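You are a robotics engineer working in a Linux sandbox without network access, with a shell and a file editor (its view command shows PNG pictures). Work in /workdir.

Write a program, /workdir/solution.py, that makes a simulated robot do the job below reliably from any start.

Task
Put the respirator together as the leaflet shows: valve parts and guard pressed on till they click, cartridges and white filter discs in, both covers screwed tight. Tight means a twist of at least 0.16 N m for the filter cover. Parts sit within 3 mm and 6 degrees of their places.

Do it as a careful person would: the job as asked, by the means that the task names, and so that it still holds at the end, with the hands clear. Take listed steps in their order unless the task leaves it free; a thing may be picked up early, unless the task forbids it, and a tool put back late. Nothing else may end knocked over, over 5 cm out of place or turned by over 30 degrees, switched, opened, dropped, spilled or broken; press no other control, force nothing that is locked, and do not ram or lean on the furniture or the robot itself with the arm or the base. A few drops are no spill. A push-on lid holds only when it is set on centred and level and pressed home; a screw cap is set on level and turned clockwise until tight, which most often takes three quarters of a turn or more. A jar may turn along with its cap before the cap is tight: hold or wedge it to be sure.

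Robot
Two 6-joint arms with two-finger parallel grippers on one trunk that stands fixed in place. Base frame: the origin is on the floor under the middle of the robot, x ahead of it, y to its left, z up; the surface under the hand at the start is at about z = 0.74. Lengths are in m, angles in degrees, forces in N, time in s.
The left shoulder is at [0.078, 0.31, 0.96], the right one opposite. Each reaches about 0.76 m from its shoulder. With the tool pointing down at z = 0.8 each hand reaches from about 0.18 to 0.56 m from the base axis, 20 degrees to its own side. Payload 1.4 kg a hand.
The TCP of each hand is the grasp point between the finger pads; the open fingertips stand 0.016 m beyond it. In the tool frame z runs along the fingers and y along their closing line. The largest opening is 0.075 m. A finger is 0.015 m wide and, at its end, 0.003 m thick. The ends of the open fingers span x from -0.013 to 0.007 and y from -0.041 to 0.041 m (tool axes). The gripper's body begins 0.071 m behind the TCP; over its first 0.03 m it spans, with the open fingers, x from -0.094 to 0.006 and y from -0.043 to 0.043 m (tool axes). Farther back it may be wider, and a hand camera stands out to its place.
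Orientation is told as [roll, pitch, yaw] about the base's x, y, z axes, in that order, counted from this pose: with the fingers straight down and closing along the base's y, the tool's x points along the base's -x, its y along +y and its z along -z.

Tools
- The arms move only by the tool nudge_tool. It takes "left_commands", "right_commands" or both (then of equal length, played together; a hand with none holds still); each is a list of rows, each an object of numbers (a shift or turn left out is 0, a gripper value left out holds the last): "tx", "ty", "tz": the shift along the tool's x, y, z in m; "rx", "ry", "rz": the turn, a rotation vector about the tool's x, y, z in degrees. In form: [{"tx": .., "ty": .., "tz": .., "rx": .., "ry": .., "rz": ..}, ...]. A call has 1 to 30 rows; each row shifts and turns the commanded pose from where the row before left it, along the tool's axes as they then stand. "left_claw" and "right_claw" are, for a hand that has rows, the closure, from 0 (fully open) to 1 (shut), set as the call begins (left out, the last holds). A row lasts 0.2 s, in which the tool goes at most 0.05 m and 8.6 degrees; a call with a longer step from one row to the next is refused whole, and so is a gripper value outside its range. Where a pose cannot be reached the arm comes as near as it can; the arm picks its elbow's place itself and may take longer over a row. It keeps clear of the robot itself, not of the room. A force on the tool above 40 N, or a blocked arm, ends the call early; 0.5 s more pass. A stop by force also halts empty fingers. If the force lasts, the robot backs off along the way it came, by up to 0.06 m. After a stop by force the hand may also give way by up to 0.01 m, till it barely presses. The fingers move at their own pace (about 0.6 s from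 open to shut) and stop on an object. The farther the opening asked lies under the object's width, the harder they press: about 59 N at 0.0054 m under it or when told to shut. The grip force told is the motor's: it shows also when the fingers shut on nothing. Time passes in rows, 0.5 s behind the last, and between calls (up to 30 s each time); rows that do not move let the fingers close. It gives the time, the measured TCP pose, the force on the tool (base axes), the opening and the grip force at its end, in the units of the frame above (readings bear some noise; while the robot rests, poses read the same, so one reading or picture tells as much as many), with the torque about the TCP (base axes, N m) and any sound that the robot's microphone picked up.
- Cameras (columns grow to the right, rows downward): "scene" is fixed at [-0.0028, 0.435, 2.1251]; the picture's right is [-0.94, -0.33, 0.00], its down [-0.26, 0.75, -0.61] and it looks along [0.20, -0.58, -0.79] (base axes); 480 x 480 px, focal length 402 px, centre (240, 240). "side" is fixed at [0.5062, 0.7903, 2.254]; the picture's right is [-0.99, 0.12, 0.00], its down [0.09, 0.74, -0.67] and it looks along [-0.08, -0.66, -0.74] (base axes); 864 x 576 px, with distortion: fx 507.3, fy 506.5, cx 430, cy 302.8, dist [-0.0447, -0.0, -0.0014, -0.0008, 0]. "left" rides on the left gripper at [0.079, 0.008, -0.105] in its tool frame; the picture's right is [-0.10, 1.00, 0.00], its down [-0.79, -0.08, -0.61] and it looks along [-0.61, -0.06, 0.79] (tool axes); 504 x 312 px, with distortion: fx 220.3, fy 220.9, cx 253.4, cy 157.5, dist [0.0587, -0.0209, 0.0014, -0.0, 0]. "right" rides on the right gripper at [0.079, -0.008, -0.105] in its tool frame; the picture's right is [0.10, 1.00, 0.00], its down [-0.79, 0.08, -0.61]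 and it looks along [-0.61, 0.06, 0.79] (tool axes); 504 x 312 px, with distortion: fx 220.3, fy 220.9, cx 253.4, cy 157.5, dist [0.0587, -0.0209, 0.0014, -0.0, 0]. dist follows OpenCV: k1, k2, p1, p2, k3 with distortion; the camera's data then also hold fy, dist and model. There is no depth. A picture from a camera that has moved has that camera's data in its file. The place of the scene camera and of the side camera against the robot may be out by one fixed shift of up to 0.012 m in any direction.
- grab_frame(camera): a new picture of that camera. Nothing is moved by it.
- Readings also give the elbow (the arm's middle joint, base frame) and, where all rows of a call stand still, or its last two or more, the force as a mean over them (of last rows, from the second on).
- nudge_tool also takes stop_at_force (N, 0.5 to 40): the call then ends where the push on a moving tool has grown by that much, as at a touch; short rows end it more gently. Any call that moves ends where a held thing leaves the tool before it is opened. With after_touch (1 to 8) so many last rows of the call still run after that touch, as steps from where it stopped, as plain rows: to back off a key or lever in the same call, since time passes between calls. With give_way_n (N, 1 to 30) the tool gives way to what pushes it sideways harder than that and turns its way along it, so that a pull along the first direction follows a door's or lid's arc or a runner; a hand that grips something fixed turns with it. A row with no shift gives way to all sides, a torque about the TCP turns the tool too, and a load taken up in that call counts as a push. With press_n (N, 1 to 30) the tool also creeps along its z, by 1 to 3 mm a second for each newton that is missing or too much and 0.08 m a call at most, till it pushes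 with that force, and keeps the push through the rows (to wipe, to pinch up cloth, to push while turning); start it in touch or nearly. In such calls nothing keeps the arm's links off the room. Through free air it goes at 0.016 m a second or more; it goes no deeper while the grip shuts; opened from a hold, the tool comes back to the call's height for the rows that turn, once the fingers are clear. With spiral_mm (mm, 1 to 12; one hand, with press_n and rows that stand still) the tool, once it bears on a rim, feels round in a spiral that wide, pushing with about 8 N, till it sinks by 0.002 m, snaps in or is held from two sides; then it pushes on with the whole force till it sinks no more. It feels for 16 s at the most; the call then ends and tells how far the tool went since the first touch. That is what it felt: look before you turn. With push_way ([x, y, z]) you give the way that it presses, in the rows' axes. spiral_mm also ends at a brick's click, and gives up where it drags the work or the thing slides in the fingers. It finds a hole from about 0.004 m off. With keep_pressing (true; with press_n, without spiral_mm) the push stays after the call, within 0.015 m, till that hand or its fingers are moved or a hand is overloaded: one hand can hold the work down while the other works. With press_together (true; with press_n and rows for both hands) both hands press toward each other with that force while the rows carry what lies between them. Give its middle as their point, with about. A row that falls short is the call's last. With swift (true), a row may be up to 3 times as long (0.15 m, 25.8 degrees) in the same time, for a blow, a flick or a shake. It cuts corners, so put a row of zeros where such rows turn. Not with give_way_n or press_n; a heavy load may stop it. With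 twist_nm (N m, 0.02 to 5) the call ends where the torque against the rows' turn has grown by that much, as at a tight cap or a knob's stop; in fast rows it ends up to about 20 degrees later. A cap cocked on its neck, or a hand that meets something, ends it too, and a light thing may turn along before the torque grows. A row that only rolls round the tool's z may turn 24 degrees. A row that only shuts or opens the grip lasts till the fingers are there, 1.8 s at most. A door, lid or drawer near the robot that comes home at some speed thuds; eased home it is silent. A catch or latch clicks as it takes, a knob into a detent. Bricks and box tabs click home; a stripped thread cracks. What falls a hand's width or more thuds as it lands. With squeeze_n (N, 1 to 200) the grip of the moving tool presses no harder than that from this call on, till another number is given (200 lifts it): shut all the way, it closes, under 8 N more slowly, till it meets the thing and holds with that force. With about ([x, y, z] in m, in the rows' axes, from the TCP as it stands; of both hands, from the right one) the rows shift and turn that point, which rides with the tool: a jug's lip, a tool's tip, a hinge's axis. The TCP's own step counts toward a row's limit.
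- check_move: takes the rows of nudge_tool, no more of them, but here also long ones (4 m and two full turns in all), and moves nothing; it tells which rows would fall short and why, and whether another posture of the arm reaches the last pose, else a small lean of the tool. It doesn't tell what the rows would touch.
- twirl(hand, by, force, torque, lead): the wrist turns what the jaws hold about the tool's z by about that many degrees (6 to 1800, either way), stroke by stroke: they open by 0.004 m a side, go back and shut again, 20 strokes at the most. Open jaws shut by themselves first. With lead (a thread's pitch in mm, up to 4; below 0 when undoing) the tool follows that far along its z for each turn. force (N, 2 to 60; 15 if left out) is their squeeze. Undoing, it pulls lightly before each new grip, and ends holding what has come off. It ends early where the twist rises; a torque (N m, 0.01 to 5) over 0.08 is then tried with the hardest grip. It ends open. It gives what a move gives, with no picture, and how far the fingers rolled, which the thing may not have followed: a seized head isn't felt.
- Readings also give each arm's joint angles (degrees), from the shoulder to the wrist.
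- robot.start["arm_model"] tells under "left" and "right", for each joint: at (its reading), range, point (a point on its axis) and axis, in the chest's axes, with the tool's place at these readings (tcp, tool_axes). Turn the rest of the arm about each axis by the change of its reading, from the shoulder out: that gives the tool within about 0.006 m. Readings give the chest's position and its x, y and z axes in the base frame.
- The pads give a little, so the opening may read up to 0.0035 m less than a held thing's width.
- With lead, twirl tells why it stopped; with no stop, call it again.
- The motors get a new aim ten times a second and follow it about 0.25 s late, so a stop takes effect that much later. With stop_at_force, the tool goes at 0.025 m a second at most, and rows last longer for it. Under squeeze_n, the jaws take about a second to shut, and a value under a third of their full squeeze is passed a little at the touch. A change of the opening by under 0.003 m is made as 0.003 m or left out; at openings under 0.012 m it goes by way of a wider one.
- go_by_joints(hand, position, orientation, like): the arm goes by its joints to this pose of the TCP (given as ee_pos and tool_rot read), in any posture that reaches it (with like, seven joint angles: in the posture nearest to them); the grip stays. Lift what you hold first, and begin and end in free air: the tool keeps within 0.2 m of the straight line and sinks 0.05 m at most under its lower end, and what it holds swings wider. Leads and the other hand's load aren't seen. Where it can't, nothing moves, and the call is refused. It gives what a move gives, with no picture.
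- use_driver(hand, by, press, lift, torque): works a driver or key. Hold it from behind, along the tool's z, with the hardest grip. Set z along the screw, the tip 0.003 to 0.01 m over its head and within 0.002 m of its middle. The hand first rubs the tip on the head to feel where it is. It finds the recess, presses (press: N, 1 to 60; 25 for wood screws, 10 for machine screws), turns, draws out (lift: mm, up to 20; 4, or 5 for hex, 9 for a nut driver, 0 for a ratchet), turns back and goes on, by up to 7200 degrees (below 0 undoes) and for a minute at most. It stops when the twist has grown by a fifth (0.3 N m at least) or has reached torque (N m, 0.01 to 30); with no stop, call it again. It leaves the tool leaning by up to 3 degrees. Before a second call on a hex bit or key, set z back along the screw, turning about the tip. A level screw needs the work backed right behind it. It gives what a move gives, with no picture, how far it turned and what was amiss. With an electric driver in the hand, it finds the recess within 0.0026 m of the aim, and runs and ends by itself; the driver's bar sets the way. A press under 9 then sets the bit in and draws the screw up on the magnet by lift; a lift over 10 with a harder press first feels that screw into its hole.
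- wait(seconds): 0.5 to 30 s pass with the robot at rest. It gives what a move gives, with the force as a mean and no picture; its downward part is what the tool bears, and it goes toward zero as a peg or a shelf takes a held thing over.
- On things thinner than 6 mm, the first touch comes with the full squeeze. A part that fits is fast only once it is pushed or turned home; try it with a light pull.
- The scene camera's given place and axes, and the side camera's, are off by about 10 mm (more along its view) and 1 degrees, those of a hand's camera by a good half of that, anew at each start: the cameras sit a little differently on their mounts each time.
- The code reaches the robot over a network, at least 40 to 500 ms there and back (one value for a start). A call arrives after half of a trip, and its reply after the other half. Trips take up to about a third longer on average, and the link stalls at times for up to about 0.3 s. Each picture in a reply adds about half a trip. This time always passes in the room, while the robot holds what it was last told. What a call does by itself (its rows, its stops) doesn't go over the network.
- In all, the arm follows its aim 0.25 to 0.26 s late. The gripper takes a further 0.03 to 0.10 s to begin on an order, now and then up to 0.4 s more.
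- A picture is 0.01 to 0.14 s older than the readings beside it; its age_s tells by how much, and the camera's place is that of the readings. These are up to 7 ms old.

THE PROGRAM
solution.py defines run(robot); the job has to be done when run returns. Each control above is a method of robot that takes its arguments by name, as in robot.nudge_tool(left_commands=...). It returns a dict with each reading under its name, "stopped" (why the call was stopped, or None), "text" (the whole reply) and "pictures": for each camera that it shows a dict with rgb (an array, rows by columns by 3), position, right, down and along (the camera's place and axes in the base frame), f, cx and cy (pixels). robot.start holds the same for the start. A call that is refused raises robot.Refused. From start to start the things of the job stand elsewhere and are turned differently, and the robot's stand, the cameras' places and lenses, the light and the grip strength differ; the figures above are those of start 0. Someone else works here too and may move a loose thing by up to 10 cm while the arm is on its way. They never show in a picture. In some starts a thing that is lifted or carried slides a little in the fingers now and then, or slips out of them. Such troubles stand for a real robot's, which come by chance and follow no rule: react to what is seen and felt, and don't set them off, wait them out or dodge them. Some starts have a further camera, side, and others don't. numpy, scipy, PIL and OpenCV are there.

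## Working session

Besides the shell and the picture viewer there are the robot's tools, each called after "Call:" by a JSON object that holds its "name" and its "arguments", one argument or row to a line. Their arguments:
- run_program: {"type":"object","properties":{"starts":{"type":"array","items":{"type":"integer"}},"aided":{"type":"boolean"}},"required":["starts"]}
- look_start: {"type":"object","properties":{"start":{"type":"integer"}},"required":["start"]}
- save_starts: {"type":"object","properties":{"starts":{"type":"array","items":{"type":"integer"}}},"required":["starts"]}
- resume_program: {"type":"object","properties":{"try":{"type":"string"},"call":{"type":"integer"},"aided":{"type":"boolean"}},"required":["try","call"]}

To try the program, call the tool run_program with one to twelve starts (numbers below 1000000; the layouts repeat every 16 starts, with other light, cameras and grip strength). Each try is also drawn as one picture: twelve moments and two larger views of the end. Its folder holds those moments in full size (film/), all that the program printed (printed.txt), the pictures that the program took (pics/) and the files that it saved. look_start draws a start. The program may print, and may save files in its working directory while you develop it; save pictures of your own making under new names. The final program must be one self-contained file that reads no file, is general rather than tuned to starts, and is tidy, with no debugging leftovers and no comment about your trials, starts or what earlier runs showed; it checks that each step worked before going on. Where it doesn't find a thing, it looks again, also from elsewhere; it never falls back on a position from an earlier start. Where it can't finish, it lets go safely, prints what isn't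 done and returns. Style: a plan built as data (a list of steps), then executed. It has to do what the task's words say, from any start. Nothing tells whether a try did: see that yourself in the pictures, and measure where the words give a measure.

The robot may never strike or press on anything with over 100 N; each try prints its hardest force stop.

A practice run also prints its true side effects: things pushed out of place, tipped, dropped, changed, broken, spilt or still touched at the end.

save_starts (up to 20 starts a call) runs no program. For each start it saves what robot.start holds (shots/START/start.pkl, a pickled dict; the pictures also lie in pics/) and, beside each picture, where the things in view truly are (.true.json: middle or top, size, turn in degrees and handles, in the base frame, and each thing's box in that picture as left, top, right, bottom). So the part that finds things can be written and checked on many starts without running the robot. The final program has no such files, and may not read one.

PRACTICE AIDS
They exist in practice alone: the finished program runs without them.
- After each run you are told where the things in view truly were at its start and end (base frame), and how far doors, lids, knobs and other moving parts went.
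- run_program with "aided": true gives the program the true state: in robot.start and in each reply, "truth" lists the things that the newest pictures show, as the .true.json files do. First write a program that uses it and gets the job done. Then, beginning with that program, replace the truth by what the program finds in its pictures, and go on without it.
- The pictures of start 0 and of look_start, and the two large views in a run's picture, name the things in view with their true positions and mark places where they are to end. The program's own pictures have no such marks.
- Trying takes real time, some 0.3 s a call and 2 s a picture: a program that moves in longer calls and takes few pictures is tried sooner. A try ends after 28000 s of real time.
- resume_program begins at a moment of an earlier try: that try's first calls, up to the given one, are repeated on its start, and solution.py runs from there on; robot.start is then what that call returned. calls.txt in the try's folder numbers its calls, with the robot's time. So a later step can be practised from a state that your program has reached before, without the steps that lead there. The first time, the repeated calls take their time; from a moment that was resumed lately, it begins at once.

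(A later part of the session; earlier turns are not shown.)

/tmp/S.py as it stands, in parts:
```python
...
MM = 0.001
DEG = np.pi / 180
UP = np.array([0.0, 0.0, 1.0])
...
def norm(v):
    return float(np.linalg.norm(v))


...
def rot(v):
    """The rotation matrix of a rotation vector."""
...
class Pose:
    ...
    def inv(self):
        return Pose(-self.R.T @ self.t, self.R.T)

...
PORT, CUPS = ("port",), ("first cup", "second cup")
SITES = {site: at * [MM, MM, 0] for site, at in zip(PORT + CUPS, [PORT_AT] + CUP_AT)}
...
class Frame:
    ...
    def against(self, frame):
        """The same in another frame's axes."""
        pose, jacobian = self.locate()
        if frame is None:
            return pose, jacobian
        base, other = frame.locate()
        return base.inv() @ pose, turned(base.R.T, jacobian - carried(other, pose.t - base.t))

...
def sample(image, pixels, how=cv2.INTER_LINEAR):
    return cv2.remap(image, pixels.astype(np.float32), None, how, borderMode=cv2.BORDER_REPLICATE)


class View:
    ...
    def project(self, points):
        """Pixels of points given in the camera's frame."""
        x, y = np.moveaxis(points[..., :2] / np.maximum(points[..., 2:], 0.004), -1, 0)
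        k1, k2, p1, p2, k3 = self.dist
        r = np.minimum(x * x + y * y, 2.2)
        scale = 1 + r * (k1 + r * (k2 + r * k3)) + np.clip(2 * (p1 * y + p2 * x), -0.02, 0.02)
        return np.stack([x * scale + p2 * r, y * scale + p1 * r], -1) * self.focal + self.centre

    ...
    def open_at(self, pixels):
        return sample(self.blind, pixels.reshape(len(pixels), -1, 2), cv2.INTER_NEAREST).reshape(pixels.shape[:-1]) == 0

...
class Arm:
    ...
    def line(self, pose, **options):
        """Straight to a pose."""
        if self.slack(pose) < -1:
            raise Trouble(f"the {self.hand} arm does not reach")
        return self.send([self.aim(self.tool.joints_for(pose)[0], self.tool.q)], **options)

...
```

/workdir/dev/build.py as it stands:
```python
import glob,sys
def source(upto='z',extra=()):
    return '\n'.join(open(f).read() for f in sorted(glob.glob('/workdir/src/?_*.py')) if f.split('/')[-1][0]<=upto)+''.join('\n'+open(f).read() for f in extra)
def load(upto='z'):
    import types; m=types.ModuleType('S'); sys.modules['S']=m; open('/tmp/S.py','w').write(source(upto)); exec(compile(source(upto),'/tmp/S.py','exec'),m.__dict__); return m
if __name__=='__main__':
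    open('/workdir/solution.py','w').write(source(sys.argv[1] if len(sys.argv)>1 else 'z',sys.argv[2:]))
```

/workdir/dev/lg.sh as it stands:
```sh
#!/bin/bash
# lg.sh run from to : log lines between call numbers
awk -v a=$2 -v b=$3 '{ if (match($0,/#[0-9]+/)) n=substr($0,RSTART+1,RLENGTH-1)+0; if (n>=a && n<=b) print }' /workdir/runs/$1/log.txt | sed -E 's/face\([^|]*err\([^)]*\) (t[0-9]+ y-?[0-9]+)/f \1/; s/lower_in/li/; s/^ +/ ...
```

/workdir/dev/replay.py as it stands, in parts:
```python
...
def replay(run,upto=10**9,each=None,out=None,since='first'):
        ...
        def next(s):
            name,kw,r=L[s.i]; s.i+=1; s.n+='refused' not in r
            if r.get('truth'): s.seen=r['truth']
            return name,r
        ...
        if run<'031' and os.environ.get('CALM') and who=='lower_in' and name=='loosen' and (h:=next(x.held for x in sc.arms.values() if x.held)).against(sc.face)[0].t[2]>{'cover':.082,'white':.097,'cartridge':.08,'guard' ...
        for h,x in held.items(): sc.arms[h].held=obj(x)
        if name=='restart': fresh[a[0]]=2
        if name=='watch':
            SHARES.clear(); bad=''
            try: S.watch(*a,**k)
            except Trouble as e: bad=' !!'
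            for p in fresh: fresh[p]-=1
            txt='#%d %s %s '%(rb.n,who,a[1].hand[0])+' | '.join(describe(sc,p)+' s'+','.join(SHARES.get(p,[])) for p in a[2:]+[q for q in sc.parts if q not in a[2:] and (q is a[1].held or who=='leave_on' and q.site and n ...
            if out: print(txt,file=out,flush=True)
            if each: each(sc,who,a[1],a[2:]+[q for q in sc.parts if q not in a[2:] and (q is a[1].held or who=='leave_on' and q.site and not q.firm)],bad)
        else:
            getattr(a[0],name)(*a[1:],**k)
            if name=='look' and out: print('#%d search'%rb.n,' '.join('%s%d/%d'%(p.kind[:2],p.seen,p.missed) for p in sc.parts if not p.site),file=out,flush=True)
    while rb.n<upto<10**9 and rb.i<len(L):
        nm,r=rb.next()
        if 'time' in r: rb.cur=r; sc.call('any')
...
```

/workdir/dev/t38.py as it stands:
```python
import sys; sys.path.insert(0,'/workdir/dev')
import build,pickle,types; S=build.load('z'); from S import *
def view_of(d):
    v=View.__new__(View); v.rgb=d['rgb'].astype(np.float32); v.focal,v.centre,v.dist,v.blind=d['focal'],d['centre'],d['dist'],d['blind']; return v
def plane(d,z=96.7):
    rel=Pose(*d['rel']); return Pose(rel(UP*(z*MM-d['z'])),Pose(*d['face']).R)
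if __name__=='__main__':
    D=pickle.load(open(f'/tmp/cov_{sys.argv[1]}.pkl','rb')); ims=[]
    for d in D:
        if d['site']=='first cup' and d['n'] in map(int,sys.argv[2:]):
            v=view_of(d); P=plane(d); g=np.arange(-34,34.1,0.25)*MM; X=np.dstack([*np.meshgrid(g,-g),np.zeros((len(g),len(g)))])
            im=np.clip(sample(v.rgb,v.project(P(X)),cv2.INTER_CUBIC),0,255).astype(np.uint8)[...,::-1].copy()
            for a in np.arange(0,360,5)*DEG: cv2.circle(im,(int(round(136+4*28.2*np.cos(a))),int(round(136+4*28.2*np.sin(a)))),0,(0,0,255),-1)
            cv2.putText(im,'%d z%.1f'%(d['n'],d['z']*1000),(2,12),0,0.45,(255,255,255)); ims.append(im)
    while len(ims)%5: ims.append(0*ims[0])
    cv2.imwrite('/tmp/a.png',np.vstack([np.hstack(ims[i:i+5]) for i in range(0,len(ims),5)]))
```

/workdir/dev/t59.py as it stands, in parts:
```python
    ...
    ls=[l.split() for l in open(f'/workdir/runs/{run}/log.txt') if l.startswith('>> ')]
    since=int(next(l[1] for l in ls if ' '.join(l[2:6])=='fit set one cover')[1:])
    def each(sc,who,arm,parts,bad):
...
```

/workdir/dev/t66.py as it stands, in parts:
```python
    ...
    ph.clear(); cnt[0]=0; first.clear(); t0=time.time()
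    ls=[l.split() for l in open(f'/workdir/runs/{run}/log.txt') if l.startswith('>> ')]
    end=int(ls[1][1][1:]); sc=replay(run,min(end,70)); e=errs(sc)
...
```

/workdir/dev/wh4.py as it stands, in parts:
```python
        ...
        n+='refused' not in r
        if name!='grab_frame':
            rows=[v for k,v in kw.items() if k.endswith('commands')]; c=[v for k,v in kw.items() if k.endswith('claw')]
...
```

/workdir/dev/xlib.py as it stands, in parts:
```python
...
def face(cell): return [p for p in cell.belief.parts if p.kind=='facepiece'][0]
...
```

```bash
cd /workdir && sed -i "s/        if name!='grab_frame':/        if name=='wait': continue\n        if name!='grab_frame':/" dev/wh4.py && python3 dev/wh4.py $(ls runs | grep 047_ | grep -v 53) 2>&1 | cut -c1-200 | head -80
```

```text
== 047_start50
1166 leave_on:1784 j open  |  w0 (-0.1 0.9)->(-4.4 0.1) turn -8 face moved [0 0 0] tilt 0 0 covers []
1215 lower_in:1709 jjjj |  w0 (-4.4 0.1)->(-1.6 -0.7) turn 1 face moved [0 0 0] tilt 0 0 covers []
1293 lower_in:1709 jjjj |  w1 (-1.6 1.8)->(0.6 2.2) turn 0 face moved [ 0 -1  0] tilt 0 0 covers [77.5]
1404 lower_in:1709 jj |  w0 (-1.6 -0.7)->(-0.5 0.8) turn 0 face moved [ 0 -1  1] tilt 0 1 covers [74.5, 74.5]
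1414 catch_thread:1761  shut7  |  w0 (-0.5 0.8)->(-1.6 -0.7) turn -1 face moved [0 1 0] tilt 1 0 covers [75.5, 74.5]
1557 come_round:1570 jjjjjj |  w0 (-1.6 -0.7)->(-0.1 -1.4) turn 0 face moved [0 0 0] tilt 0 0 covers [70.5, 74.5]
== 047_start56
1029 lower_in:1709 jj |  w0 (0.2 -0.1)->(-2.6 1.5) turn -2 w1 (-0.7 1.1)->(-2.4 2.5) turn -3 face moved [1 0 0] tilt 0 0 covers [74.5, 77.5]
== 047_start57
722 take_aim:1554 jjjjjj |  w0 (1.2 -0.3)->(0.6 1.9) turn 0 face moved [0 0 0] tilt 0 0 covers []
730 lower_in:1709 jjj |  w0 (0.6 1.9)->(0.2 -0.1) turn 0 face moved [0 0 0] tilt 0 0 covers []
1001 lower_in:1709 jj |  w0 (0.2 -0.1)->(-3.0 -0.4) turn 0 face moved [0 0 0] tilt 0 0 covers [75.5, 75.5]
1114 stroke:1863 t7  N29 j open jjjjjj N24  N6  |  w0 (-3.0 -0.4)->(-2.6 1.5) turn 0 face moved [0 0 0] tilt 0 0 covers [72.5, 74.5]
1234 stroke:1863 j N6 jjj shut2  N6  |  w0 (-2.6 1.5)->(-2.7 -0.5) turn 0 face moved [1 0 0] tilt 0 0 covers [69.5, 74.5]
== 047_start58
1148 catch_thread:1761  shut7  |  w0 (0.3 -0.9)->(-0.8 0.1) turn 1 face moved [0 1 0] tilt 0 0 covers [75.5]
1243 descend:1674 j |  w1 (-0.5 1.9)->(1.8 3.8) turn 0 face moved [-1  0  1] tilt 0 1 covers [74.5, 74.5]
1255 leave_on:1784  N13 j open  |  w1 (1.8 3.8)->(1.5 1.8) turn 0 face moved [0 0 0] tilt 0 0 covers [74.5, 74.5]
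1312 stroke:1863 t7  N29 j open jjjjjj N24  N5  |  w1 (1.5 1.8)->(1.9 3.6) turn -1 face moved [0 0 0] tilt 0 0 covers [73.5, 74.5]
1454 tighten:1923 N29 j N17 j shut2  open jjjjjj |  w1 (1.9 3.6)->(1.8 1.9) turn 1 face moved [-1 -4  0] tilt 0 0 covers [69.5, 74.5]
1513 stroke:1863 t7  N29 j open jjjjjj N24  N5  |  w0 (-0.8 0.1)->(-1.1 -1.5) turn 0 face moved [ 0 -1  0] tilt 0 0 covers [69.5, 73.5]
== 047_start59
1006 leave_on:1784  N13 j open  |  w0 (0.5 -2.1)->(1.6 -0.6) turn 0 face moved [-1  0  0] tilt 0 0 covers [74.5, 74.5]
1196 tighten:1923 N29 j N17 j shut2  open jjjjjj |  w1 (-1.0 0.5)->(0.6 0.1) turn 0 face moved [ 1 -4  0] tilt 0 0 covers [69.5, 74.5]
1230 stroke:1863 jjjjj N7 j shut2  N6  |  w0 (1.6 -0.6)->(0.9 -2.6) turn 0 face moved [-2 -1  0] tilt 0 0 covers [69.5, 74.5]
== 047_start60
1140 leave_on:1784  N13 j open  |  w1 (1.1 0.7)->(-1.0 0.5) turn 0 w0 (1.3 -1.1)->(0.1 0.1) turn 0 face moved [1 0 0] tilt 0 0 covers [74.5, 74.5]
1197 stroke:1863 t7  N29 j open jjjjjj N23  N6  |  w0 (0.1 0.1)->(1.3 -1.1) turn 0 face moved [0 1 0] tilt 0 0 covers [73.5, 74.5]
1228 stroke:1863 7  N29 j open jjjjjjj N24  N6  |  w1 (-1.0 0.5)->(0.5 2.0) turn 0 face moved [0 0 0] tilt 0 0 covers [72.5, 74.5]
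1284 come_round:1570 jjjjjjj |  w1 (0.5 2.0)->(-0.1 0.1) turn 0 face moved [1 0 0] tilt 0 0 covers [70.5, 74.5]
1348 come_round:1570 jjjjjjjjj |  w1 (-0.1 0.1)->(0.7 1.6) turn 0 face moved [0 0 0] tilt 0 0 covers [69.5, 74.5]
1376 search pen  N9  N7 j N30  N30  shut0  |  w0 (1.3 -1.1)->(-3.8 -0.1) turn -1 face moved [-1 -1 -3] tilt 4 0 covers [69.5, 75.5]
1414 come_round:1570 jjjjjjjjj |  w1 (0.7 1.6)->(-1.1 0.5) turn 0 face moved [ 0 -1  0] tilt 0 0 covers [69.5, 75.5]
1605 tighten:1909   open  N9  N8  N30  N1  open  |  w0 (-3.8 -0.1)->(-0.5 0.6) turn -2 face moved [ 30 -52   0] tilt 0 0 covers [69.5, 69.5]
1655 put_down:1615  N6  |  w0 (-0.5 0.6)->(0.2 2.1) turn 1 face moved [  0   0 -36] tilt 1 1 covers [70.5, 68.5]
1666 put_down:1622 jjjjjjj open  N8  |  w1 (-1.1 0.5)->(-1.2 -1.4) turn 4 w0 (0.2 2.1)->(-1.9 1.4) turn 0 face moved [-1  0 -3] tilt 1 0 covers [69.5, 69.5]
== 047_start61
1390 lower_in:1717 jj |  w0 (-1.1 0.5)->(0.9 0.3) turn 0 face moved [-1 -1  1] tilt 0 1 covers [74.5]
1472 lower_in:1709 jj |  w0 (0.9 0.3)->(-0.6 1.1) turn 1 face moved [0 0 0] tilt 0 0 covers [76.5, 74.5]
1626 come_round:1570 jjjjjjj |  w0 (-0.6 1.1)->(-0.4 -0.8) turn -1 face moved [-1  0  0] tilt 0 0 covers [70.5, 74.5]
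1639 stroke:1863 ut7  N29 j open jjjjj N24  N5  |  w1 (-1.3 1.2)->(-0.7 -0.6) turn 0 face moved [0 0 0] tilt 0 0 covers [69.5, 74.5]
1684 tighten:1923 29 j N17 j shut2  open jjjjjjj |  w1 (-0.7 -0.6)->(-0.8 1.0) turn -1 face moved [-1 -4  0] tilt 0 0 covers [69.5, 74.5]
1709 stroke:1863  N6  shut2  N6  |  w0 (-0.4 -0.8)->(-0.3 0.7) turn 1 face moved [0 1 0] tilt 0 0 covers [69.5, 74.5]
1800 stroke:1863 t7  N29 j open jjjjjj N24  N5  |  w1 (-0.8 1.0)->(-2.0 -0.1) turn 1 face moved [0 0 0] tilt 0 0 covers [69.5, 70.5]
== 047_start62
1033 lower_in:1709 jj |  w1 (-1.0 1.2)->(1.2 1.4) turn 0 face moved [ 0 -1  0] tilt 0 0 covers [75.5]
1129 lower_in:1709 jjj |  w1 (1.2 1.4)->(-0.3 -0.0) turn 0 face moved [-1  0  0] tilt 0 0 covers [75.5, 74.5]
== 047_start63
922 lower_in:1709 jjj |  w0 (-1.3 -2.1)->(-0.8 -0.2) turn -1 face moved [0 0 0] tilt 0 0 covers []
1193 leave_on:1784  N13 j open  |  w0 (-0.8 -0.2)->(0.7 -0.8) turn 0 face moved [-1 -1  0] tilt 0 0 covers [74.5, 74.5]
1283 stroke:1863 7  N29 j open jjjjjjj N24  N6  |  w0 (0.7 -0.8)->(-0.4 0.3) turn 1 face moved [0 0 0] tilt 0 0 covers [74.5, 72.5]
1453 take_aim:1554 jjj |  w1 (0.2 0.5)->(1.4 1.3) turn -1 face moved [0 0 0] tilt 0 0 covers [73.5, 69.5]
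```

```bash
cd /workdir && dev/lg.sh 047_start56 1000 1045 230; echo; dev/lg.sh 047_start57 975 1015 230; echo; dev/lg.sh 047_start58 1215 1256 230
```

```text
#1000 li:1690 r f t0 y102 s75 | cove on(-0.1 -0.2 75.1) t0.3 true(0.2 -0.1 74.5) t0 y231 s88 | cove on(-0.8 -0.5 124.4) t4.7 true(-1.7 1.3 125.5) t4 y43 s82 F(5 2 1) w68.8
#1003 li:1690 r f t0 y102 s82 | cove on(-0.1 -0.2 75.0) t0.3 true(0.2 -0.1 74.5) t0 y231 s86 | cove on(-1.3 1.5 108.4) t3.1 true(-2.2 3.4 109.5) t3 y43 s84 F(-0 -1 1) w68.8
 trim (1.9 0.6 -5.4) -> (0.4 0.1 0.9) 2
#1007 li:1700 r f t0 y102 s83 | cove on(-0.1 -0.3 75.1) t0.3 true(0.2 -0.1 74.5) t0 y231 s88 | cove on(-0.1 0.1 101.7) t2.8 true(-0.7 1.1 101.5) t3 y43 s85 F(2 2 -1) w68.8
 trim (0.1 0.0 -4.5) -> (-0.4 0.0 -0.0) 3
#1012 descend:1674 r f t0 y102 s82 | cove on(-0.2 -0.3 75.1) t0.3 true(0.2 -0.1 74.5) t0 y231 s89 | cove on(0.3 -0.7 97.6) t2.5 true(-0.7 1.1 98.5) t2 y43 s85 F(-1 -1 -0) w68.8
 trim (-0.8 -0.1 -5.1) -> (-0.3 -0.0 -0.8) 2
#1016 descend:1674 r f t0 y102 s85 | cove on(-0.2 -0.3 75.1) t0.3 true(0.2 -0.1 74.5) t0 y231 s90 | cove on(0.0 0.3 93.2) t1.8 true(-0.7 1.1 93.5) t2 y43 s86 F(-3 -2 -0) w68.8
 trim (0.2 -0.2 -5.5) -> (-0.7 -0.1 1.0) 2
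#1020 descend:1674 r f t0 y102 s85 | cove on(-0.2 -0.3 75.1) t0.4 true(0.2 -0.1 74.5) t0 y231 s89 | cove on(-0.1 0.1 86.0) t1.5 true(-0.7 1.1 85.5) t1 y43 s84 F(3 2 -1) w68.8
 trim (0.1 0.1 -2.3) -> (0.1 0.1 -2.3) 0
#1022 take_aim:1554 r f t0 y102 s89 | cove on(-0.2 -0.3 75.1) t0.4 true(0.2 -0.1 74.5) t0 y231 s87 | cove on(-0.2 0.1 86.0) t1.5 true(-0.7 1.1 86.5) t1 y43 s84 F(3 2 -1) w68.8
 line_up (0.1 0.1 -7.3) -> (-1.7 0.1 -7.0) 1
#1025 take_aim:1554 r f t0 y102 s89 | cove on(-0.2 -0.3 75.1) t0.4 true(0.2 -0.1 74.5) t0 y231 s85 | cove on(0.7 -1.8 86.0) t1.8 true(-0.1 -1.1 86.5) t2 y43 s84 F(-1 -1 -1) w68.8
 sink (-2.1 0.0 -10.3) -> (0.8 0.0 -0.4) 2
#1029 li:1709 r f t0 y102 s98 | cove on(-0.2 -0.3 75.1) t0.4 true(0.2 -0.1 74.5) t0 y231 s89 | cove on(0.0 0.5 76.7) t0.7 true(0.3 0.9 77.5) t4 y43 s83!,83!,83! F(-3 -2 0) w68.8
 trim (0.5 -0.3 -1.3) -> (0.2 -0.3 -0.9) 2
#1033 descend:1674 r f t0 y102 s96 | cove on(-0.2 -0.3 75.1) t0.4 true(0.2 -0.1 74.5) t0 y231 s86 | cove on(0.5 -0.5 77.0) t4.1 true(0.3 0.9 76.5) t4 y43 s83 F(-3 -1 1) w68.8
 #1034 li F(2.8 1.1 2.1) Tz 0.04 moved(-0.1 -0.0 0.1) yaw -0
 #1035 li F(3.8 2.8 5.5) Tz -0.01 moved(-0.3 -0.2 -0.7) yaw -0
#1037 li:1717 r f t0 y102 s100 | cove on(-0.2 -0.3 75.1) t0.5 true(-0.8 0.1 75.5) t0 y231 s87 | cove on(0.5 -0.6 76.5) t4.3 true(-0.7 1.1 76.5) t4 y43 s84 F(2 1 5) w68.8
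>> #1037 catch_thread  t=1112 real=1261
 #1038 catch_thread F(1.4 1.1 4.1) Tz -0.01 moved(-0.0 -0.0 -0.3) yaw -0 w69.2 g9
#1040 catch_thread:1761 r f t0 y102 s100 | cove on(-0.2 -0.3 75.1) t0.5 true(-0.8 0.1 75.5) t0 y231 s84 | cove on(0.4 -0.5 76.3) t3.7 true(-0.7 1.1 76.5) t3 y43 s83 F(1 1 4) w69.2
 #1041 sweep F(-4.2 -3.7 2.5) Tz 0.07 moved(0.2 1.8 -2.6) yaw -44 w69.2 g8
 #1042 relax F(-2.0 -1.1 -0.3) Tz -0.01 moved(0.6 0.2 1.5) yaw -0
#1045 leave_on:1784 r f t0 y100 s76 | cove on(-0.3 -0.3 75.1) t0.5 true(-0.4 0.6 74.5) t0 y231 s86 | cove on(0.4 0.2 75.7) t0.1 true(0.1 0.2 74.5) t0 y1 s81 F(-0 -1 -0) w74.9

#977 li:1700 l f t0 y-78 s79 | cove on(-0.4 0.1 104.8) t2.7 true(-1.9 0.3 105.5) t2 y245 s77 | cove on(0.1 -0.2 74.9) t0.1 true(0.2 -0.1 74.5) t0 y213 s72 F(-2 2 -1) w68.0
 trim (0.2 -0.4 -7.6) -> (-0.5 -0.3 1.1) 2
#981 descend:1674 l f t0 y-78 s79 | cove on(0.4 0.5 96.6) t2.1 true(-0.9 0.1 96.5) t2 y245 s76 | cove on(0.1 -0.2 74.9) t0.1 true(0.2 -0.1 74.5) t0 y213 s73 F(-3 3 -1) w68.0
 trim (-0.7 -0.3 -4.1) -> (-0.9 -0.0 0.0) 3
#986 descend:1674 l f t0 y-78 s71 | cove on(0.4 0.5 92.3) t1.6 true(-0.7 1.1 92.5) t2 y245 s75 | cove on(0.1 -0.3 74.8) t0.2 true(0.2 -0.1 74.5) t0 y213 s72 F(0 -1 0) w68.0
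 trim (-0.6 -0.3 -4.6) -> (-1.4 0.3 -1.1) 3
#991 descend:1674 l f t0 y-78 s72 | cove on(1.4 0.6 88.8) t1.5 true(0.3 0.9 88.5) t2 y245 s79 | cove on(0.1 -0.3 74.8) t0.1 true(0.2 -0.1 74.5) t0 y213 s73 F(-3 3 0) w68.0
 trim (-1.5 0.1 -5.1) -> (-0.7 0.1 -0.4) 1
#994 take_aim:1554 l f t0 y-78 s81 | cove on(0.7 0.2 84.3) t1.1 true(0.1 -0.1 84.5) t1 y245 s80 | cove on(0.1 -0.3 74.8) t0.1 true(0.2 -0.1 74.5) t0 y213 s83 F(-2 2 0) w68.0
 line_up (-0.8 0.1 -5.5) -> (-1.2 0.1 -5.3) 1
#997 take_aim:1554 l f t0 y-78 s79 | cove on(1.0 0.4 83.8) t1.0 true(0.3 0.9 83.5) t1 y245 s81 | cove on(0.1 -0.3 74.8) t0.1 true(0.2 -0.1 74.5) t0 y213 s81 F(-1 1 -0) w68.0
 sink (-1.1 0.1 -8.1) -> (0.7 0.2 0.0) 2
#1001 li:1709 l f t0 y-78 s85 | cove on(0.1 -0.6 76.0) t0.6 true(-1.1 -0.9 75.5) t1 y245 s79 | cove on(0.1 -0.3 74.8) t0.1 true(-1.0 -0.9 75.5) t0 y213 s-,- F(-2 2 1) w68.0
 trim (0.2 0.6 -0.5) -> (0.2 0.6 -0.5) 0
#1003 descend:1674 l f t0 y-78 s84 | cove on(0.2 -0.6 76.0) t0.5 true(-1.1 -0.9 75.5) t1 y245 s80 | cove on(0.1 -0.3 74.8) t0.1 true(-1.0 -0.9 75.5) t0 y213 s-,- F(-2 2 1) w68.0
 #1004 li F(-3.2 2.8 0.4) Tz 0.03 moved(0.0 -0.0 -0.2) yaw 0
 #1005 li F(4.3 -4.4 5.4) Tz 0.02 moved(-0.3 -0.6 -0.2) yaw -0
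#1007 li:1717 l f t0 y-78 s83 | cove on(0.5 -0.6 75.5) t0.3 true(-0.1 -1.1 75.5) t0 y245 s77 | cove on(0.1 -0.3 74.7) t0.1 true(-0.0 -1.1 75.5) t0 y213 s-,- F(4 -4 6) w68.0
>> #1007 catch_thread  t=1165 real=1274
 #1008 catch_thread F(-3.0 3.7 2.7) Tz -0.02 moved(-0.3 -0.1 -0.5) yaw -0 w68.4 g8
#1010 catch_thread:1761 l f t0 y-78 s87 | cove on(0.6 -0.9 75.1) t0.2 true(0.1 -0.1 75.5) t0 y245 s77 | cove on(0.1 -0.3 74.8) t0.1 true(0.2 -0.1 74.5) t0 y213 s-,- F(-4 4 3) w68.4
 #1011 sweep F(3.2 -2.8 3.0) Tz 0.10 moved(0.4 0.4 0.1) yaw -43 w68.8 g8
 #1012 relax F(0.5 -0.6 -0.5) Tz 0.01 moved(-0.1 0.2 0.4) yaw -0
#1015 leave_on:1784 l f t0 y-78 s78 | cove on(-0.0 0.0 75.8) t0.5 true(0.1 -0.1 74.5) t0 y201 s63 | cove on(0.1 -0.3 74.7) t0.1 true(0.2 -0.1 74.5) t0 y213 s90 F(-1 1 -0) w74.9

#1215 descend:1674 l f t0 y101 s65,33! | cove on(0.1 -0.4 74.6) t0.1 true(0.1 0.0 74.5) t0 y127 s88 | cove on(-0.5 -0.2 98.0) t1.6 true(1.2 1.5 98.5) t2 y267 s79 F(2 -2 1) w68.3
 trim (-0.5 0.1 -5.5) -> (0.1 0.0 1.5) 2
#1219 descend:1674 l f t0 y101 s58,51! | cove on(0.1 -0.4 74.7) t0.1 true(0.1 0.0 74.5) t0 y127 s90 | cove on(0.2 0.2 91.8) t1.2 true(1.2 1.5 92.5) t2 y267 s78 F(-1 1 0) w68.3
 trim (0.3 0.0 -4.1) -> (0.4 0.0 0.8) 2
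#1223 descend:1674 l f t0 y101 s53!,53!,40! | cove on(0.2 -0.4 74.8) t0.2 true(0.1 0.0 74.5) t0 y127 s82 | cove on(0.3 0.4 86.8) t0.9 true(1.2 1.5 86.5) t1 y267 s77 F(-1 1 -0) w68.3
 trim (0.5 0.2 -3.1) -> (0.2 0.2 -0.7) 1
#1226 take_aim:1554 l f t0 y101 s46!,46!,48! | cove on(0.2 -0.4 74.8) t0.2 true(0.1 0.0 74.5) t0 y127 s86 | cove on(-0.1 0.3 84.4) t0.8 true(1.2 1.5 84.5) t1 y267 s76 F(-2 2 1) w68.3
 line_up (0.1 0.3 -5.7) -> (-1.5 0.3 -6.0) 1
#1229 take_aim:1554 l f t0 y101 s50!,50!,44! | cove on(0.2 -0.4 74.8) t0.2 true(0.1 0.0 74.5) t0 y127 s85 | cove on(-1.2 -0.6 84.8) t1.2 true(-0.0 0.7 84.5) t2 y267 s77 F(-2 1 -1) w68.3
 line_up (-1.4 0.3 -6.1) -> (-1.5 -0.4 -6.0) 3
#1234 take_aim:1554 l f t0 y101 s49!,49!,45! | cove on(0.2 -0.4 74.8) t0.2 true(0.1 0.0 74.5) t0 y127 s84 | cove on(-1.0 -1.1 85.0) t1.2 true(-0.2 -0.2 84.5) t2 y267 s71 F(-2 2 -1) w68.3
 sink (-1.4 -0.2 -9.3) -> (0.3 -0.2 -1.3) 4
#1240 li:1709 l f t0 y101 s50!,50!,56! | cove on(0.2 -0.4 74.8) t0.2 true(0.1 0.0 74.5) t0 y127 s-,- | cove on(0.3 -0.1 77.1) t0.4 true(1.0 0.6 77.5) t1 y267 s77 F(-4 4 0) w68.3
 trim (0.2 -0.2 -1.6) -> (0.2 0.5 0.1) 1
#1243 descend:1674 l f t1 y101 s56,58! | cove on(0.2 -0.4 74.8) t0.2 true(0.3 1.0 74.5) t1 y126 s-,- | cove on(0.1 0.4 75.7) t0.3 true(-0.0 0.7 74.5) t1 y267 s74 F(-4 4 0) w68.3
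 #1244 li F(4.4 -4.0 3.9) Tz 0.02 moved(-0.1 0.1 0.0) yaw 0
 #1245 li F(3.0 -2.7 3.6) Tz 0.00 moved(-0.4 0.1 -0.1) yaw 0
#1247 li:1717 l f t1 y101 s54!,54!,59 | cove on(0.2 -0.4 74.8) t0.2 true(0.3 1.0 74.5) t1 y126 s-,- | cove on(0.5 -3.0 75.1) t0.2 true(-0.0 0.7 74.5) t1 y267 s75 F(0 0 4) w68.3
>> #1247 catch_thread  t=1301 real=1502
 #1248 catch_thread F(0.4 0.1 3.6) Tz 0.05 moved(0.1 -0.5 -0.1) yaw -0 w68.8 g9
#1250 catch_thread:1761 l f t0 y102 s55,42! | cove on(0.2 -0.4 74.8) t0.2 true(0.3 0.9 74.5) t0 y126 s-,- | cove on(-0.2 -3.3 75.3) t1.0 true(0.2 -0.1 75.5) t0 y266 s68 F(1 -1 4) w68.8
 #1251 sweep F(-5.3 4.9 2.7) Tz 0.09 moved(1.9 1.8 -0.7) yaw -44 w68.8 g9
 #1252 relax F(-5.5 4.6 -2.0) Tz 0.00 moved(0.2 -0.5 0.6) yaw -0
#1255 leave_on:1784 l f t0 y101 s82 | cove on(0.2 -0.4 74.8) t0.3 true(-0.1 -1.0 74.5) t0 y127 s90 | cove on(0.5 -0.8 76.3) t0.4 true(-0.2 -0.2 74.5) t0 y224 s75 F(-0 -0 -0) w75.0
```

```bash
cd /workdir/dev && cat t37.py t39.py; cat x_land.py | head -50; cat xlib.py | head -40
```

```text
from replay import *
run=sys.argv[1]; out=[]
def each(sc,who,arm,parts,bad):
    for c in sc.covers:
        if np.mean(sc.view.found.get(c,0))>0.7 and who!='set_fork':
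            cam=sc.view.camera; rel=c.against(cam)[0]; fc=sc.face.against(cam)[0]
            out.append(dict(n=sc.robot.n,who=who,site=c.site,rel=(rel.t,rel.R),face=(fc.t,fc.R),z=c.local.t[2],rgb=sc.view.rgb.astype(np.uint8),blind=sc.view.blind,focal=sc.view.focal,centre=sc.view.centre,dist=sc.view.dist,truth=sc.robot.seen))
replay(run,10**9,each); pickle.dump(out,open(f'/tmp/cov_{run}.pkl','wb')); print(len(out))
from t38 import *
def edge(d,R=27.9):
    v=view_of(d); P=plane(d); eye=P.inv().t; a0=np.arctan2(-eye[1],-eye[0]); A=a0+np.arange(-70,71,2)*DEG; r=np.arange(20,32,0.1)*MM
    X=np.dstack([np.outer(np.cos(A),r),np.outer(np.sin(A),r),np.zeros((len(A),len(r)))]); px=v.project(P(X)); im=sample(v.rgb,px,cv2.INTER_CUBIC)
    red=im[...,0]; grey=np.abs(im[...,1]-im[...,0])<0.2*im[...,1]; rows=[];vals=[]
    green=gaussian_filter1d(im[...,1],2,axis=1)
    for i,a in enumerate(A):
        if not grey[i,5:25].all() or not v.open_at(px[i]).all(): continue
        g=np.gradient(gaussian_filter1d(red[i],3)); k=g.argmin()
        if k+15<len(r) and green[i,k:k+15].min()<0.55*green[i,max(k-12,0)]: rows.append([np.cos(a),np.sin(a)]); vals.append(r[k]/MM-R)
    if len(rows)<8: return None
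    rows,vals=np.array(rows),np.array(vals); w=np.ones(len(vals))
    for _ in range(5): x=np.linalg.lstsq(rows*w[:,None],vals*w,rcond=None)[0]; e=vals-rows@x; w=1/np.sqrt(1+(e/0.3)**2)
    return x,len(vals),np.median(np.abs(e)),a0/DEG
if __name__=='__main__':
  for d in pickle.load(open(f'/tmp/cov_{sys.argv[1]}.pkl','rb')):
    if d['who'] in('stroke','come_round','tighten') and (e:=edge(d)): print(d['n'],d['who'][:6],d['site'][:3],'(%.1f %.1f) n%d e%.2f dir %d z%.1f'%(*e[0],*e[1:],d['z']*1000))
LAST=[None]
def snap_(sc,hand,tag):
    r=sc.robot.grab_frame(camera=hand); T=r['truth']; f=[t for t in T if 'facep' in t['name']]; w=[]
    if f:
        f=f[0]
        for t in T:
            p=rot(-UP*f['yaw']*DEG)@(np.array(t['centre'])-f['centre'])*1000; k=int(p[0]<0)
            if 'white filter' in t['name']: w.append('w%d'%k+f1(p[:2]-[48*(1-2*k),10.3])+'y%d'%((t['yaw']-f['yaw'])%360))
            if 'cover' in t['name'] and norm(p[:2])<70: w.append('c%d'%k+f1(p-[48*(1-2*k),10.3,-22.5])+'t%d'%t['tilt'])
        note('  SNAP',tag,f0(np.array(f['centre'])*1000),f['yaw'],f['tilt'],*sorted(w),'z%.1f'%(r[hand+'_ee_pos'][2]*1000) if hand+'_ee_pos' in r else '')
SNAPPING=[False]
_ex2=Arm.send_exactly
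def ex2_(arm,*a,**k):
    r=_ex2(arm,*a,**k)
    if SNAPPING[0]: snap_(arm.scene,arm.hand,'j z%.1f'%(arm.tool.pose.t[2]*1000))
    return r
Arm.send_exactly=ex2_
def lower_in(scene,arm,site):
    part,face=arm.held,scene.face; how=HANDLING[part.kind]; near=84.5
    def at(z,aside=(0,0)):
        sgn=np.sign(SITES[site][0])
        return holding(arm,part.local,face.pose(SITES[site]+np.array([aside[0]*sgn,aside[1],z])*MM))
    def over(z): return arm.over(at(78),part.local.t,at(z)(part.local.t))
    arm.travel(at(how.above)); watch(scene,arm,face)
    for up,pace in ((20,1),(6,0.25)):
        arm.line(over(how.above+up),pace=pace); watch(scene,arm,face)
    for z in (103,98,93,88):
        arm.trim(at(z),part.local.t,0.7*MM,2*MM,tries=3); watch(scene,arm,face)
    for aside in [(0,-.5),(0,0),(1,-.5),(-1,-.5),(0,1),(0,-2),(0,-.5),(0,-.5)]:
      for sq in (30,2):
        note('VARIANT',aside,sq)
        arm.trim(at(near,aside),part.local.t,2*MM,2.5*MM,tries=4)
        arm.send(still=4,opening=0,squeeze_n=sq); note('  w%.1f g%.1f'%(arm.tool.opening*1000,arm.reading('grip_force')))
        take_aim(scene,arm,face,lambda: at(79.5,aside),part.local.t,0.45*MM); snap_(scene,arm.hand,'before')
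        SNAPPING[0]=True
        arm.sink(at(75.5),part.local.t); note('  push')
        for command in [arm.pushing(arm.tool.q, part.local.t, -force * UP) for force in (3, 5)]: arm.send_exactly(command)
        arm.relax(); SNAPPING[0]=False
        part.loosen(doubt(1,1.5)); face.loosen(0.4*SLIDE); watch(scene,arm,face)
        arm.send(still=4,opening=0,squeeze_n=30)
        for z in (81,86): arm.trim(at(z),part.local.t,2*MM,2.5*MM,tries=3)
        arm.line(over(87),pace=0.25); watch(scene,arm,face); snap_(scene,arm.hand,'lifted')
    raise KeyboardInterrupt
TIP=np.array([-1,0,10])*MM
def look(cell,arm,first=(),last=(),tag=None,skip=(),quiet=False):
    v=cell.view(arm); out=[]
    parts=[p for p in sorted(cell.belief.parts,key=lambda p:-RADIUS[p.kind]) if p not in first and p not in last and p not in skip]
    for p in list(first)+parts+list(last):
        sh=v.measure(p)
        if sh is not None: out.append('%s:%d'%(p.kind[:3],100*sh))
        t=truth_of(cell,p)
        if t and p.parent is None and norm(t['centre']-p.middle)>0.012:
            p.restart(Pose(np.array(t['centre'])-[0,0,HEIGHT[p.kind]/2],rot(UP*t['yaw']*DEG)),doubt(3,(12,12,1)) if t['tilt'] else doubt((2,2,0.5),(0.3,0.3,1))); out.append('RESEED %s'%v.measure(p)); cell.moved=True
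    if tag or 'RESEED' in str(out): note('  look #%d'%cell.robot.n,tag or '',' '.join(out[-2:] if 'RESEED' not in str(out) else out))
    if tag: overlay(v,'v%03d_%s'%(cell.robot.n,tag))
    return v
def begin(robot):
    cell=Cell(Spy(robot)); B=cell.belief
    for h,a in cell.arms.items():
        if a.tool.pose.t[2]<0.89: a.send(still=4,opening=0.075); a.line(a.tool.pose.shifted(UP*0.05))
        a.command=read_pose(cell.reply,h); a.cell.call('go_by_joints',hand=h,position=a.reading('ee_pos'),orientation=a.reading('tool_rot'),like=a.reading('joint angles'))
        a.swing(Pose([0.24,0.42*SIDE[h],0.98],tool_axes(0,0)),opening=0.075)
    T={}
    for c in ('scene',)+HANDS:
        for t in cell.robot.grab_frame(camera=c)['truth']: T[tuple(t['centre'])]=t
    for t in T.values():
        if t['name'] in KIND:
            k=KIND[t['name']]; c=np.array(t['centre'])-[0,0,HEIGHT[k]/2]
            Part(B,k,Pose(c,rot(UP*t['yaw']*DEG)),doubt(2,(7,7,5)) if t['tilt'] else doubt((1,1,0.5),(0.3,0.3,2)))
    for h,a in cell.arms.items():
        s=SIDE[h]
        for x,y,z,lean,yaw in ((.24,.2,.94,0,-15),(.3,.3,.94,0,15),(.4,.25,.93,5,-10),(.42,.1,.93,10,-25),(.3,.08,.94,0,-10)):
            a.swing(Pose([x,s*y,z],tool_axes(s*yaw*DEG,lean*DEG)))
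            v=cell.view(a); v.measure_fingers()
            for p in sorted(B.parts,key=lambda p:-RADIUS[p.kind]): v.measure(p)
        a.swing(Pose([0.24,0.42*s,0.98],tool_axes(0,0)))
    return cell
def near(cell,kind,hand):
    return min((p for p in cell.belief.parts if p.kind==kind and p.parent is None and p.pose.t[2]<0.78),key=lambda p:norm(p.pose.t-arm_base(hand)))
def azimuth(arm,p): d=p-arm_base(arm.hand)-[0.06,0,0]; return np.arctan2(d[1],d[0])
def upright(pose): return Pose(pose.t,turn_onto(UP,pose.R[:,2]))
def state(cell,arm,part,tag):
    t=truth_of(cell,part); f=[p for p in cell.belief.parts if p.kind=='facepiece'][0]; tf=truth_of(cell,f)
```

```bash
cd /workdir/dev && cat t38.py | head -30; cat > t67.py <<'EOF'
"""t67.py runs: caches the views that show a cover on the facepiece"""
from replay import *
for run in sys.argv[1:]:
    out=[]; ls=[l.split() for l in open(f'/workdir/runs/{run}/log.txt') if l.startswith('>> ')]
    since=int(next(l[1] for l in ls if ' '.join(l[2:6])=='fit set one cover')[1:])
    def each(sc,who,arm,parts,bad):
        for c in sc.parts:
            if c.kind!='cover': continue
            rel=c.against(sc.face)[0]; site=min(CUPS,key=lambda s:norm(SITES[s][:2]-rel.t[:2]))
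            if rel.t[2]<0.08 and rel.t[2]>0.06 and np.mean(sc.view.found.get(c,0))>0.65 and who!='set_fork':
                cam=sc.view.camera; cc=c.against(cam)[0]; fc=sc.face.against(cam)[0]
                out.append(dict(n=sc.robot.n,who=who,site=site,held=c is arm.held,hand=arm.hand,rel=(cc.t,cc.R),face=(fc.t,fc.R),z=rel.t[2],rgb=sc.view.rgb.astype(np.uint8),blind=sc.view.blind,focal=sc.view.focal,centre=sc.view.centre,dist=sc.view.dist,truth=sc.robot.seen))
    replay(run,10**9,each,None,since); pickle.dump(out,open(f'/tmp/cov_{run}.pkl','wb')); print(run,len(out),flush=True)
EOF
(OMP_NUM_THREADS=1 python3 t67.py 047_start56 047_start57 047_start58 047_start59 047_start50 & OMP_NUM_THREADS=1 python3 t67.py 047_start60 047_start61 047_start62 047_start63; wait) 2>&1 | tail -20
```

```text
import sys; sys.path.insert(0,'/workdir/dev')
import build,pickle,types; S=build.load('z'); from S import *
def view_of(d):
    v=View.__new__(View); v.rgb=d['rgb'].astype(np.float32); v.focal,v.centre,v.dist,v.blind=d['focal'],d['centre'],d['dist'],d['blind']; return v
def plane(d,z=96.7):
    rel=Pose(*d['rel']); return Pose(rel(UP*(z*MM-d['z'])),Pose(*d['face']).R)
if __name__=='__main__':
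    D=pickle.load(open(f'/tmp/cov_{sys.argv[1]}.pkl','rb')); ims=[]
    for d in D:
        if d['site']=='first cup' and d['n'] in map(int,sys.argv[2:]):
            v=view_of(d); P=plane(d); g=np.arange(-34,34.1,0.25)*MM; X=np.dstack([*np.meshgrid(g,-g),np.zeros((len(g),len(g)))])
            im=np.clip(sample(v.rgb,v.project(P(X)),cv2.INTER_CUBIC),0,255).astype(np.uint8)[...,::-1].copy()
            for a in np.arange(0,360,5)*DEG: cv2.circle(im,(int(round(136+4*28.2*np.cos(a))),int(round(136+4*28.2*np.sin(a)))),0,(0,0,255),-1)
            cv2.putText(im,'%d z%.1f'%(d['n'],d['z']*1000),(2,12),0,0.45,(255,255,255)); ims.append(im)
    while len(ims)%5: ims.append(0*ims[0])
    cv2.imwrite('/tmp/a.png',np.vstack([np.hstack(ims[i:i+5]) for i in range(0,len(ims),5)]))
047_start56 112
047_start60 167
047_start57 108
047_start61 105
047_start58 115
047_start62 137
047_start59 106
047_start63 106
047_start50 112
```

```bash
cd /workdir/dev && cat > t68.py <<'EOF'
from t38 import *
def true_white(D,site,lo,hi):
    ps=[]
    for d in D:
        f=[t for t in d['truth'] if 'facep' in t['name']]
        if lo<=d['n']<=hi and f and f[0]['tilt']<1:
            for t in d['truth']:
                p=rot(-UP*f[0]['yaw']*DEG)@(np.array(t['centre'])-f[0]['centre'])-SITES[site]
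                if 'white filter' in t['name'] and norm(p[:2])<0.01: ps.append(p[:2]*1000)
    return np.mean(ps,0) if ps else np.full(2,np.nan)
if __name__=='__main__':
  ims=[]
  for run,lo in (('047_start56',1037),('047_start58',1247),('047_start57',1007)):
    D=pickle.load(open(f'/tmp/cov_{run}.pkl','rb')); sel=[d for d in D if d['n']>=lo][:12]
    for d in sel:
        v=view_of(d); P=plane(d); g=np.arange(-36,36.1,0.33)*MM; X=np.dstack([*np.meshgrid(g,-g),np.zeros((len(g),len(g)))]); c=len(g)//2
        im=np.clip(sample(v.rgb,v.project(P(X)),cv2.INTER_CUBIC),0,255).astype(np.uint8)[...,::-1].copy()
        for a in np.arange(0,360,5)*DEG: cv2.circle(im,(int(round(c+3*28.2*np.cos(a))),int(round(c+3*28.2*np.sin(a)))),0,(0,0,255),-1)
        cv2.putText(im,'%d %s %s'%(d['n'],d['who'][:6],d['site'][:3]),(2,12),0,0.42,(255,255,255)); cv2.putText(im,str(np.round(true_white(D,d['site'],d['n'],d['n']+120),1)),(2,212),0,0.42,(0,255,255)); ims.append(im)
  cv2.imwrite('/tmp/a.jpg',np.vstack([np.hstack(ims[i:i+6]) for i in range(0,len(ims),6)]))
EOF
python3 t68.py
```

```text
(no output)
```

View /tmp/a.jpg

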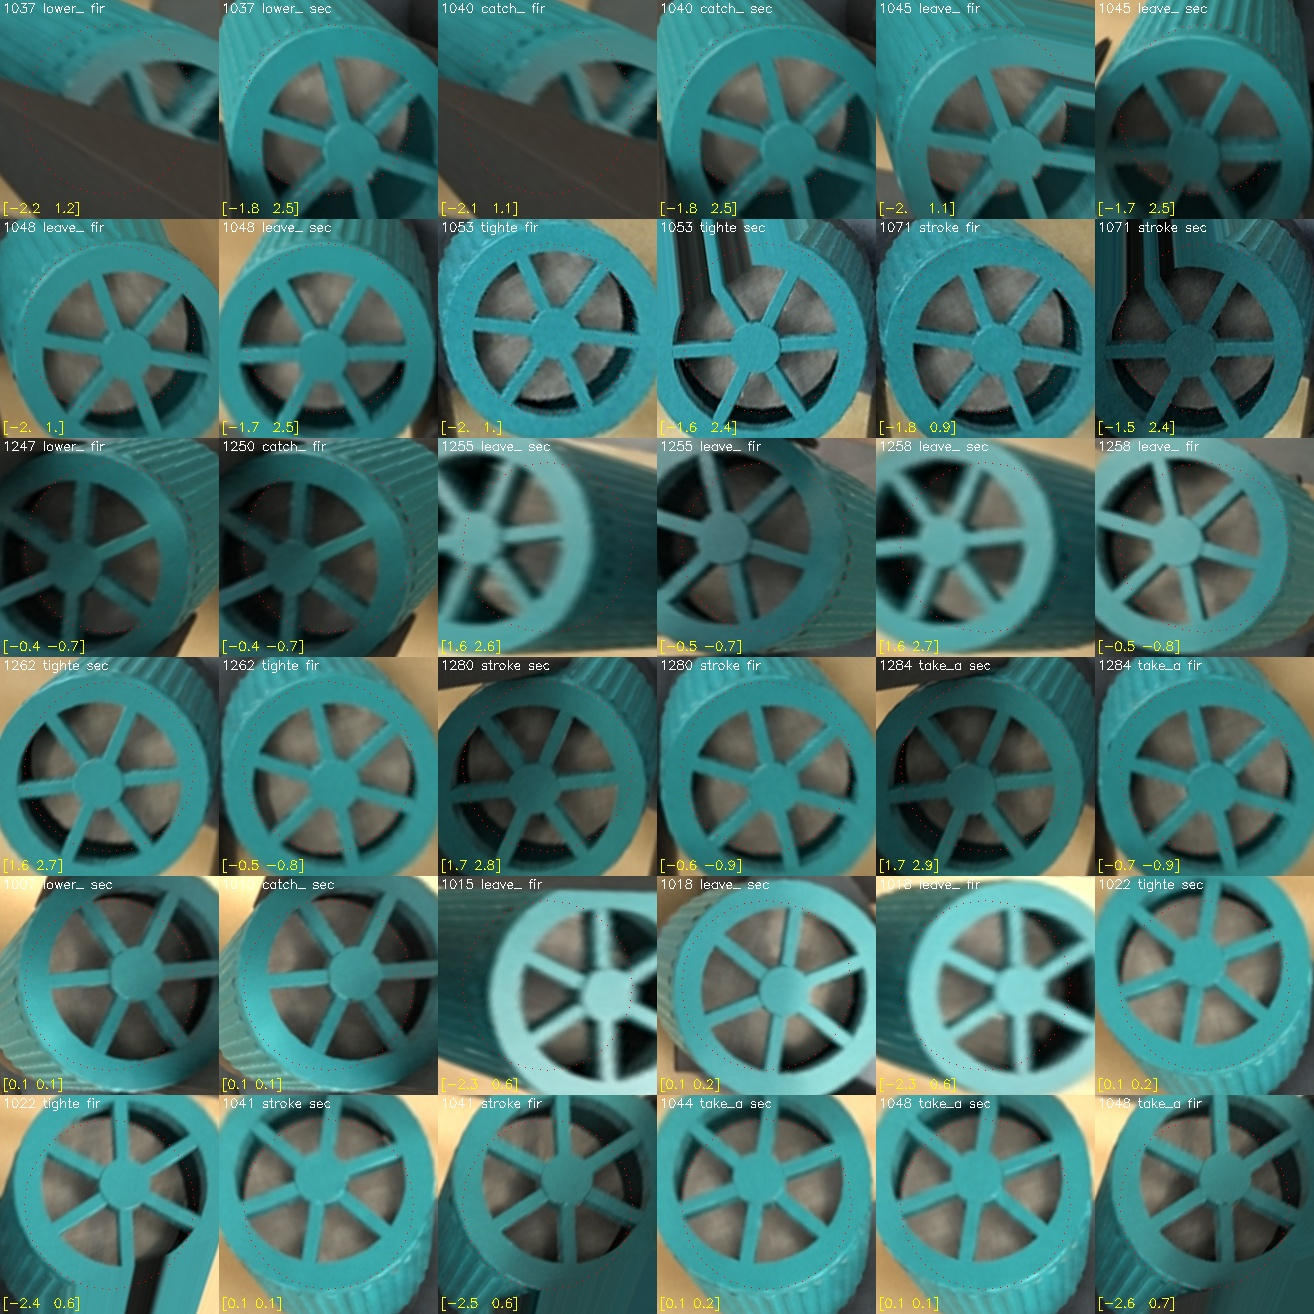

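```bash
cd /workdir/dev && cat > t69.py <<'EOF'
from t68 import *
def rows_of(d,R=27.9,z=96.7):
    v=view_of(d); P=plane(d,z); eye=P.inv().t; A=np.arctan2(-eye[1],-eye[0])+np.arange(-80,81,2)*DEG; r=np.arange(20,33,0.1)
    ways=np.c_[np.cos(A),np.sin(A),0*A]; px=v.project(P(ways[:,None]*r[:,None]*MM)); im=gaussian_filter1d(sample(v.rgb,px,cv2.INTER_CUBIC),3,axis=1)
    red,green=im[...,0],im[...,1]; k=np.gradient(red,axis=1)[:,12:-15].argmin(1)+12; i=np.arange(len(A))
    inner=im[i,k-12]; outer=im[i,k+12]
    ok=v.open_at(px).all(1)&(inner[:,0]>0.8*inner[:,1])&(outer[:,1]<0.6*inner[:,1])
    return ways[ok,:2],r[k[ok]]-R,eye
def solve(rows,vals,prior=3.):
    w=np.ones(len(vals))
    for _ in range(6):
        x=np.linalg.solve((rows.T*w)@rows+np.eye(2)*0.1,(rows.T*w)@vals); e=vals-rows@x; w=1/(1+(e/0.3)**2)
    return x,e
if __name__=='__main__':
  E={}
  for run in sys.argv[1:]:
    D=pickle.load(open(f'/tmp/cov_{run}.pkl','rb')); line=[]
    for d in D:
        rows,vals,eye=rows_of(d)
        if len(vals)<12: continue
        t=true_white(D,d['site'],d['n']-(0 if d['who'] in('lower_in','descend','catch_thread','leave_on') else 40),d['n']+60)
        if np.isnan(t).any(): continue
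        x,e=solve(rows,vals); u=-eye[:2]/norm(eye[:2]); ang=np.degrees(np.arctan2(norm(eye[:2]),eye[2]))
        E.setdefault((d['who'],int(ang//10*10)),[]).append([(x-t)@u,(x-t)@[-u[1],u[0]],len(vals),np.median(abs(e))]); line.append((x-t)@u)
    print(run,len(line),'along bias %.2f sd %.2f'%(np.mean(line),np.std(line)))
  for k in sorted(E):
    e=np.array(E[k])
    if len(e)>4: print(k,len(e),'along %.2f+-%.2f across %.2f+-%.2f n %d res %.2f'%(e[:,0].mean(),e[:,0].std(),e[:,1].mean(),e[:,1].std(),e[:,2].mean(),e[:,3].mean()))
EOF
python3 t69.py $(ls /tmp/cov_047* | sed 's/.*cov_//; s/.pkl//')
```

```text
047_start50 61 along bias 0.48 sd 0.86
047_start56 84 along bias 1.01 sd 0.87
047_start57 69 along bias 1.00 sd 0.84
047_start58 62 along bias 0.36 sd 1.27
047_start59 71 along bias 1.26 sd 1.02
047_start60 110 along bias 1.13 sd 1.11
047_start61 70 along bias 0.93 sd 0.54
047_start62 103 along bias 0.99 sd 0.61
047_start63 32 along bias 1.32 sd 0.74
('catch_thread', 40) 15 along 1.54+-0.71 across 0.02+-0.60 n 33 res 0.13
('come_round', 30) 60 along 0.81+-0.96 across -0.21+-1.23 n 37 res 0.19
('come_round', 40) 56 along 1.40+-0.74 across 0.06+-0.27 n 34 res 0.10
('come_round', 50) 10 along 1.98+-0.42 across 0.27+-0.56 n 21 res 0.11
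('descend', 40) 14 along 1.67+-0.75 across 0.07+-0.66 n 32 res 0.16
('leave_on', 20) 6 along -0.32+-1.58 across 1.45+-2.03 n 36 res 0.47
('leave_on', 30) 14 along 1.15+-0.83 across 0.04+-0.44 n 35 res 0.16
('leave_on', 40) 19 along 1.62+-1.25 across 0.03+-0.41 n 28 res 0.12
('leave_on', 50) 6 along 1.01+-1.28 across 0.16+-0.58 n 16 res 0.21
('lower_in', 30) 7 along 1.91+-0.53 across -0.77+-0.73 n 40 res 0.09
('lower_in', 40) 35 along 1.52+-0.83 across -0.05+-0.60 n 30 res 0.13
('lower_in', 50) 10 along 2.35+-0.49 across -0.76+-0.25 n 22 res 0.10
('stroke', 20) 28 along 0.50+-0.81 across -0.12+-0.98 n 34 res 0.13
('stroke', 30) 60 along 0.76+-0.50 across -0.01+-0.36 n 35 res 0.10
('stroke', 40) 24 along 1.05+-0.66 across 0.17+-0.28 n 29 res 0.11
('take_aim', 20) 60 along 0.32+-1.04 across -0.51+-1.50 n 34 res 0.18
('take_aim', 30) 122 along 0.79+-0.50 across -0.06+-0.33 n 36 res 0.11
('take_aim', 40) 50 along 0.95+-0.64 across 0.15+-0.24 n 31 res 0.12
('take_aim', 50) 5 along 2.74+-0.06 across -1.07+-0.08 n 29 res 0.06
('tighten', 20) 14 along -0.23+-1.16 across -0.25+-0.61 n 38 res 0.15
('tighten', 30) 19 along 0.35+-0.84 across 0.04+-0.57 n 36 res 0.13
('tighten', 40) 10 along 0.67+-0.93 across -0.10+-0.90 n 21 res 0.16
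```

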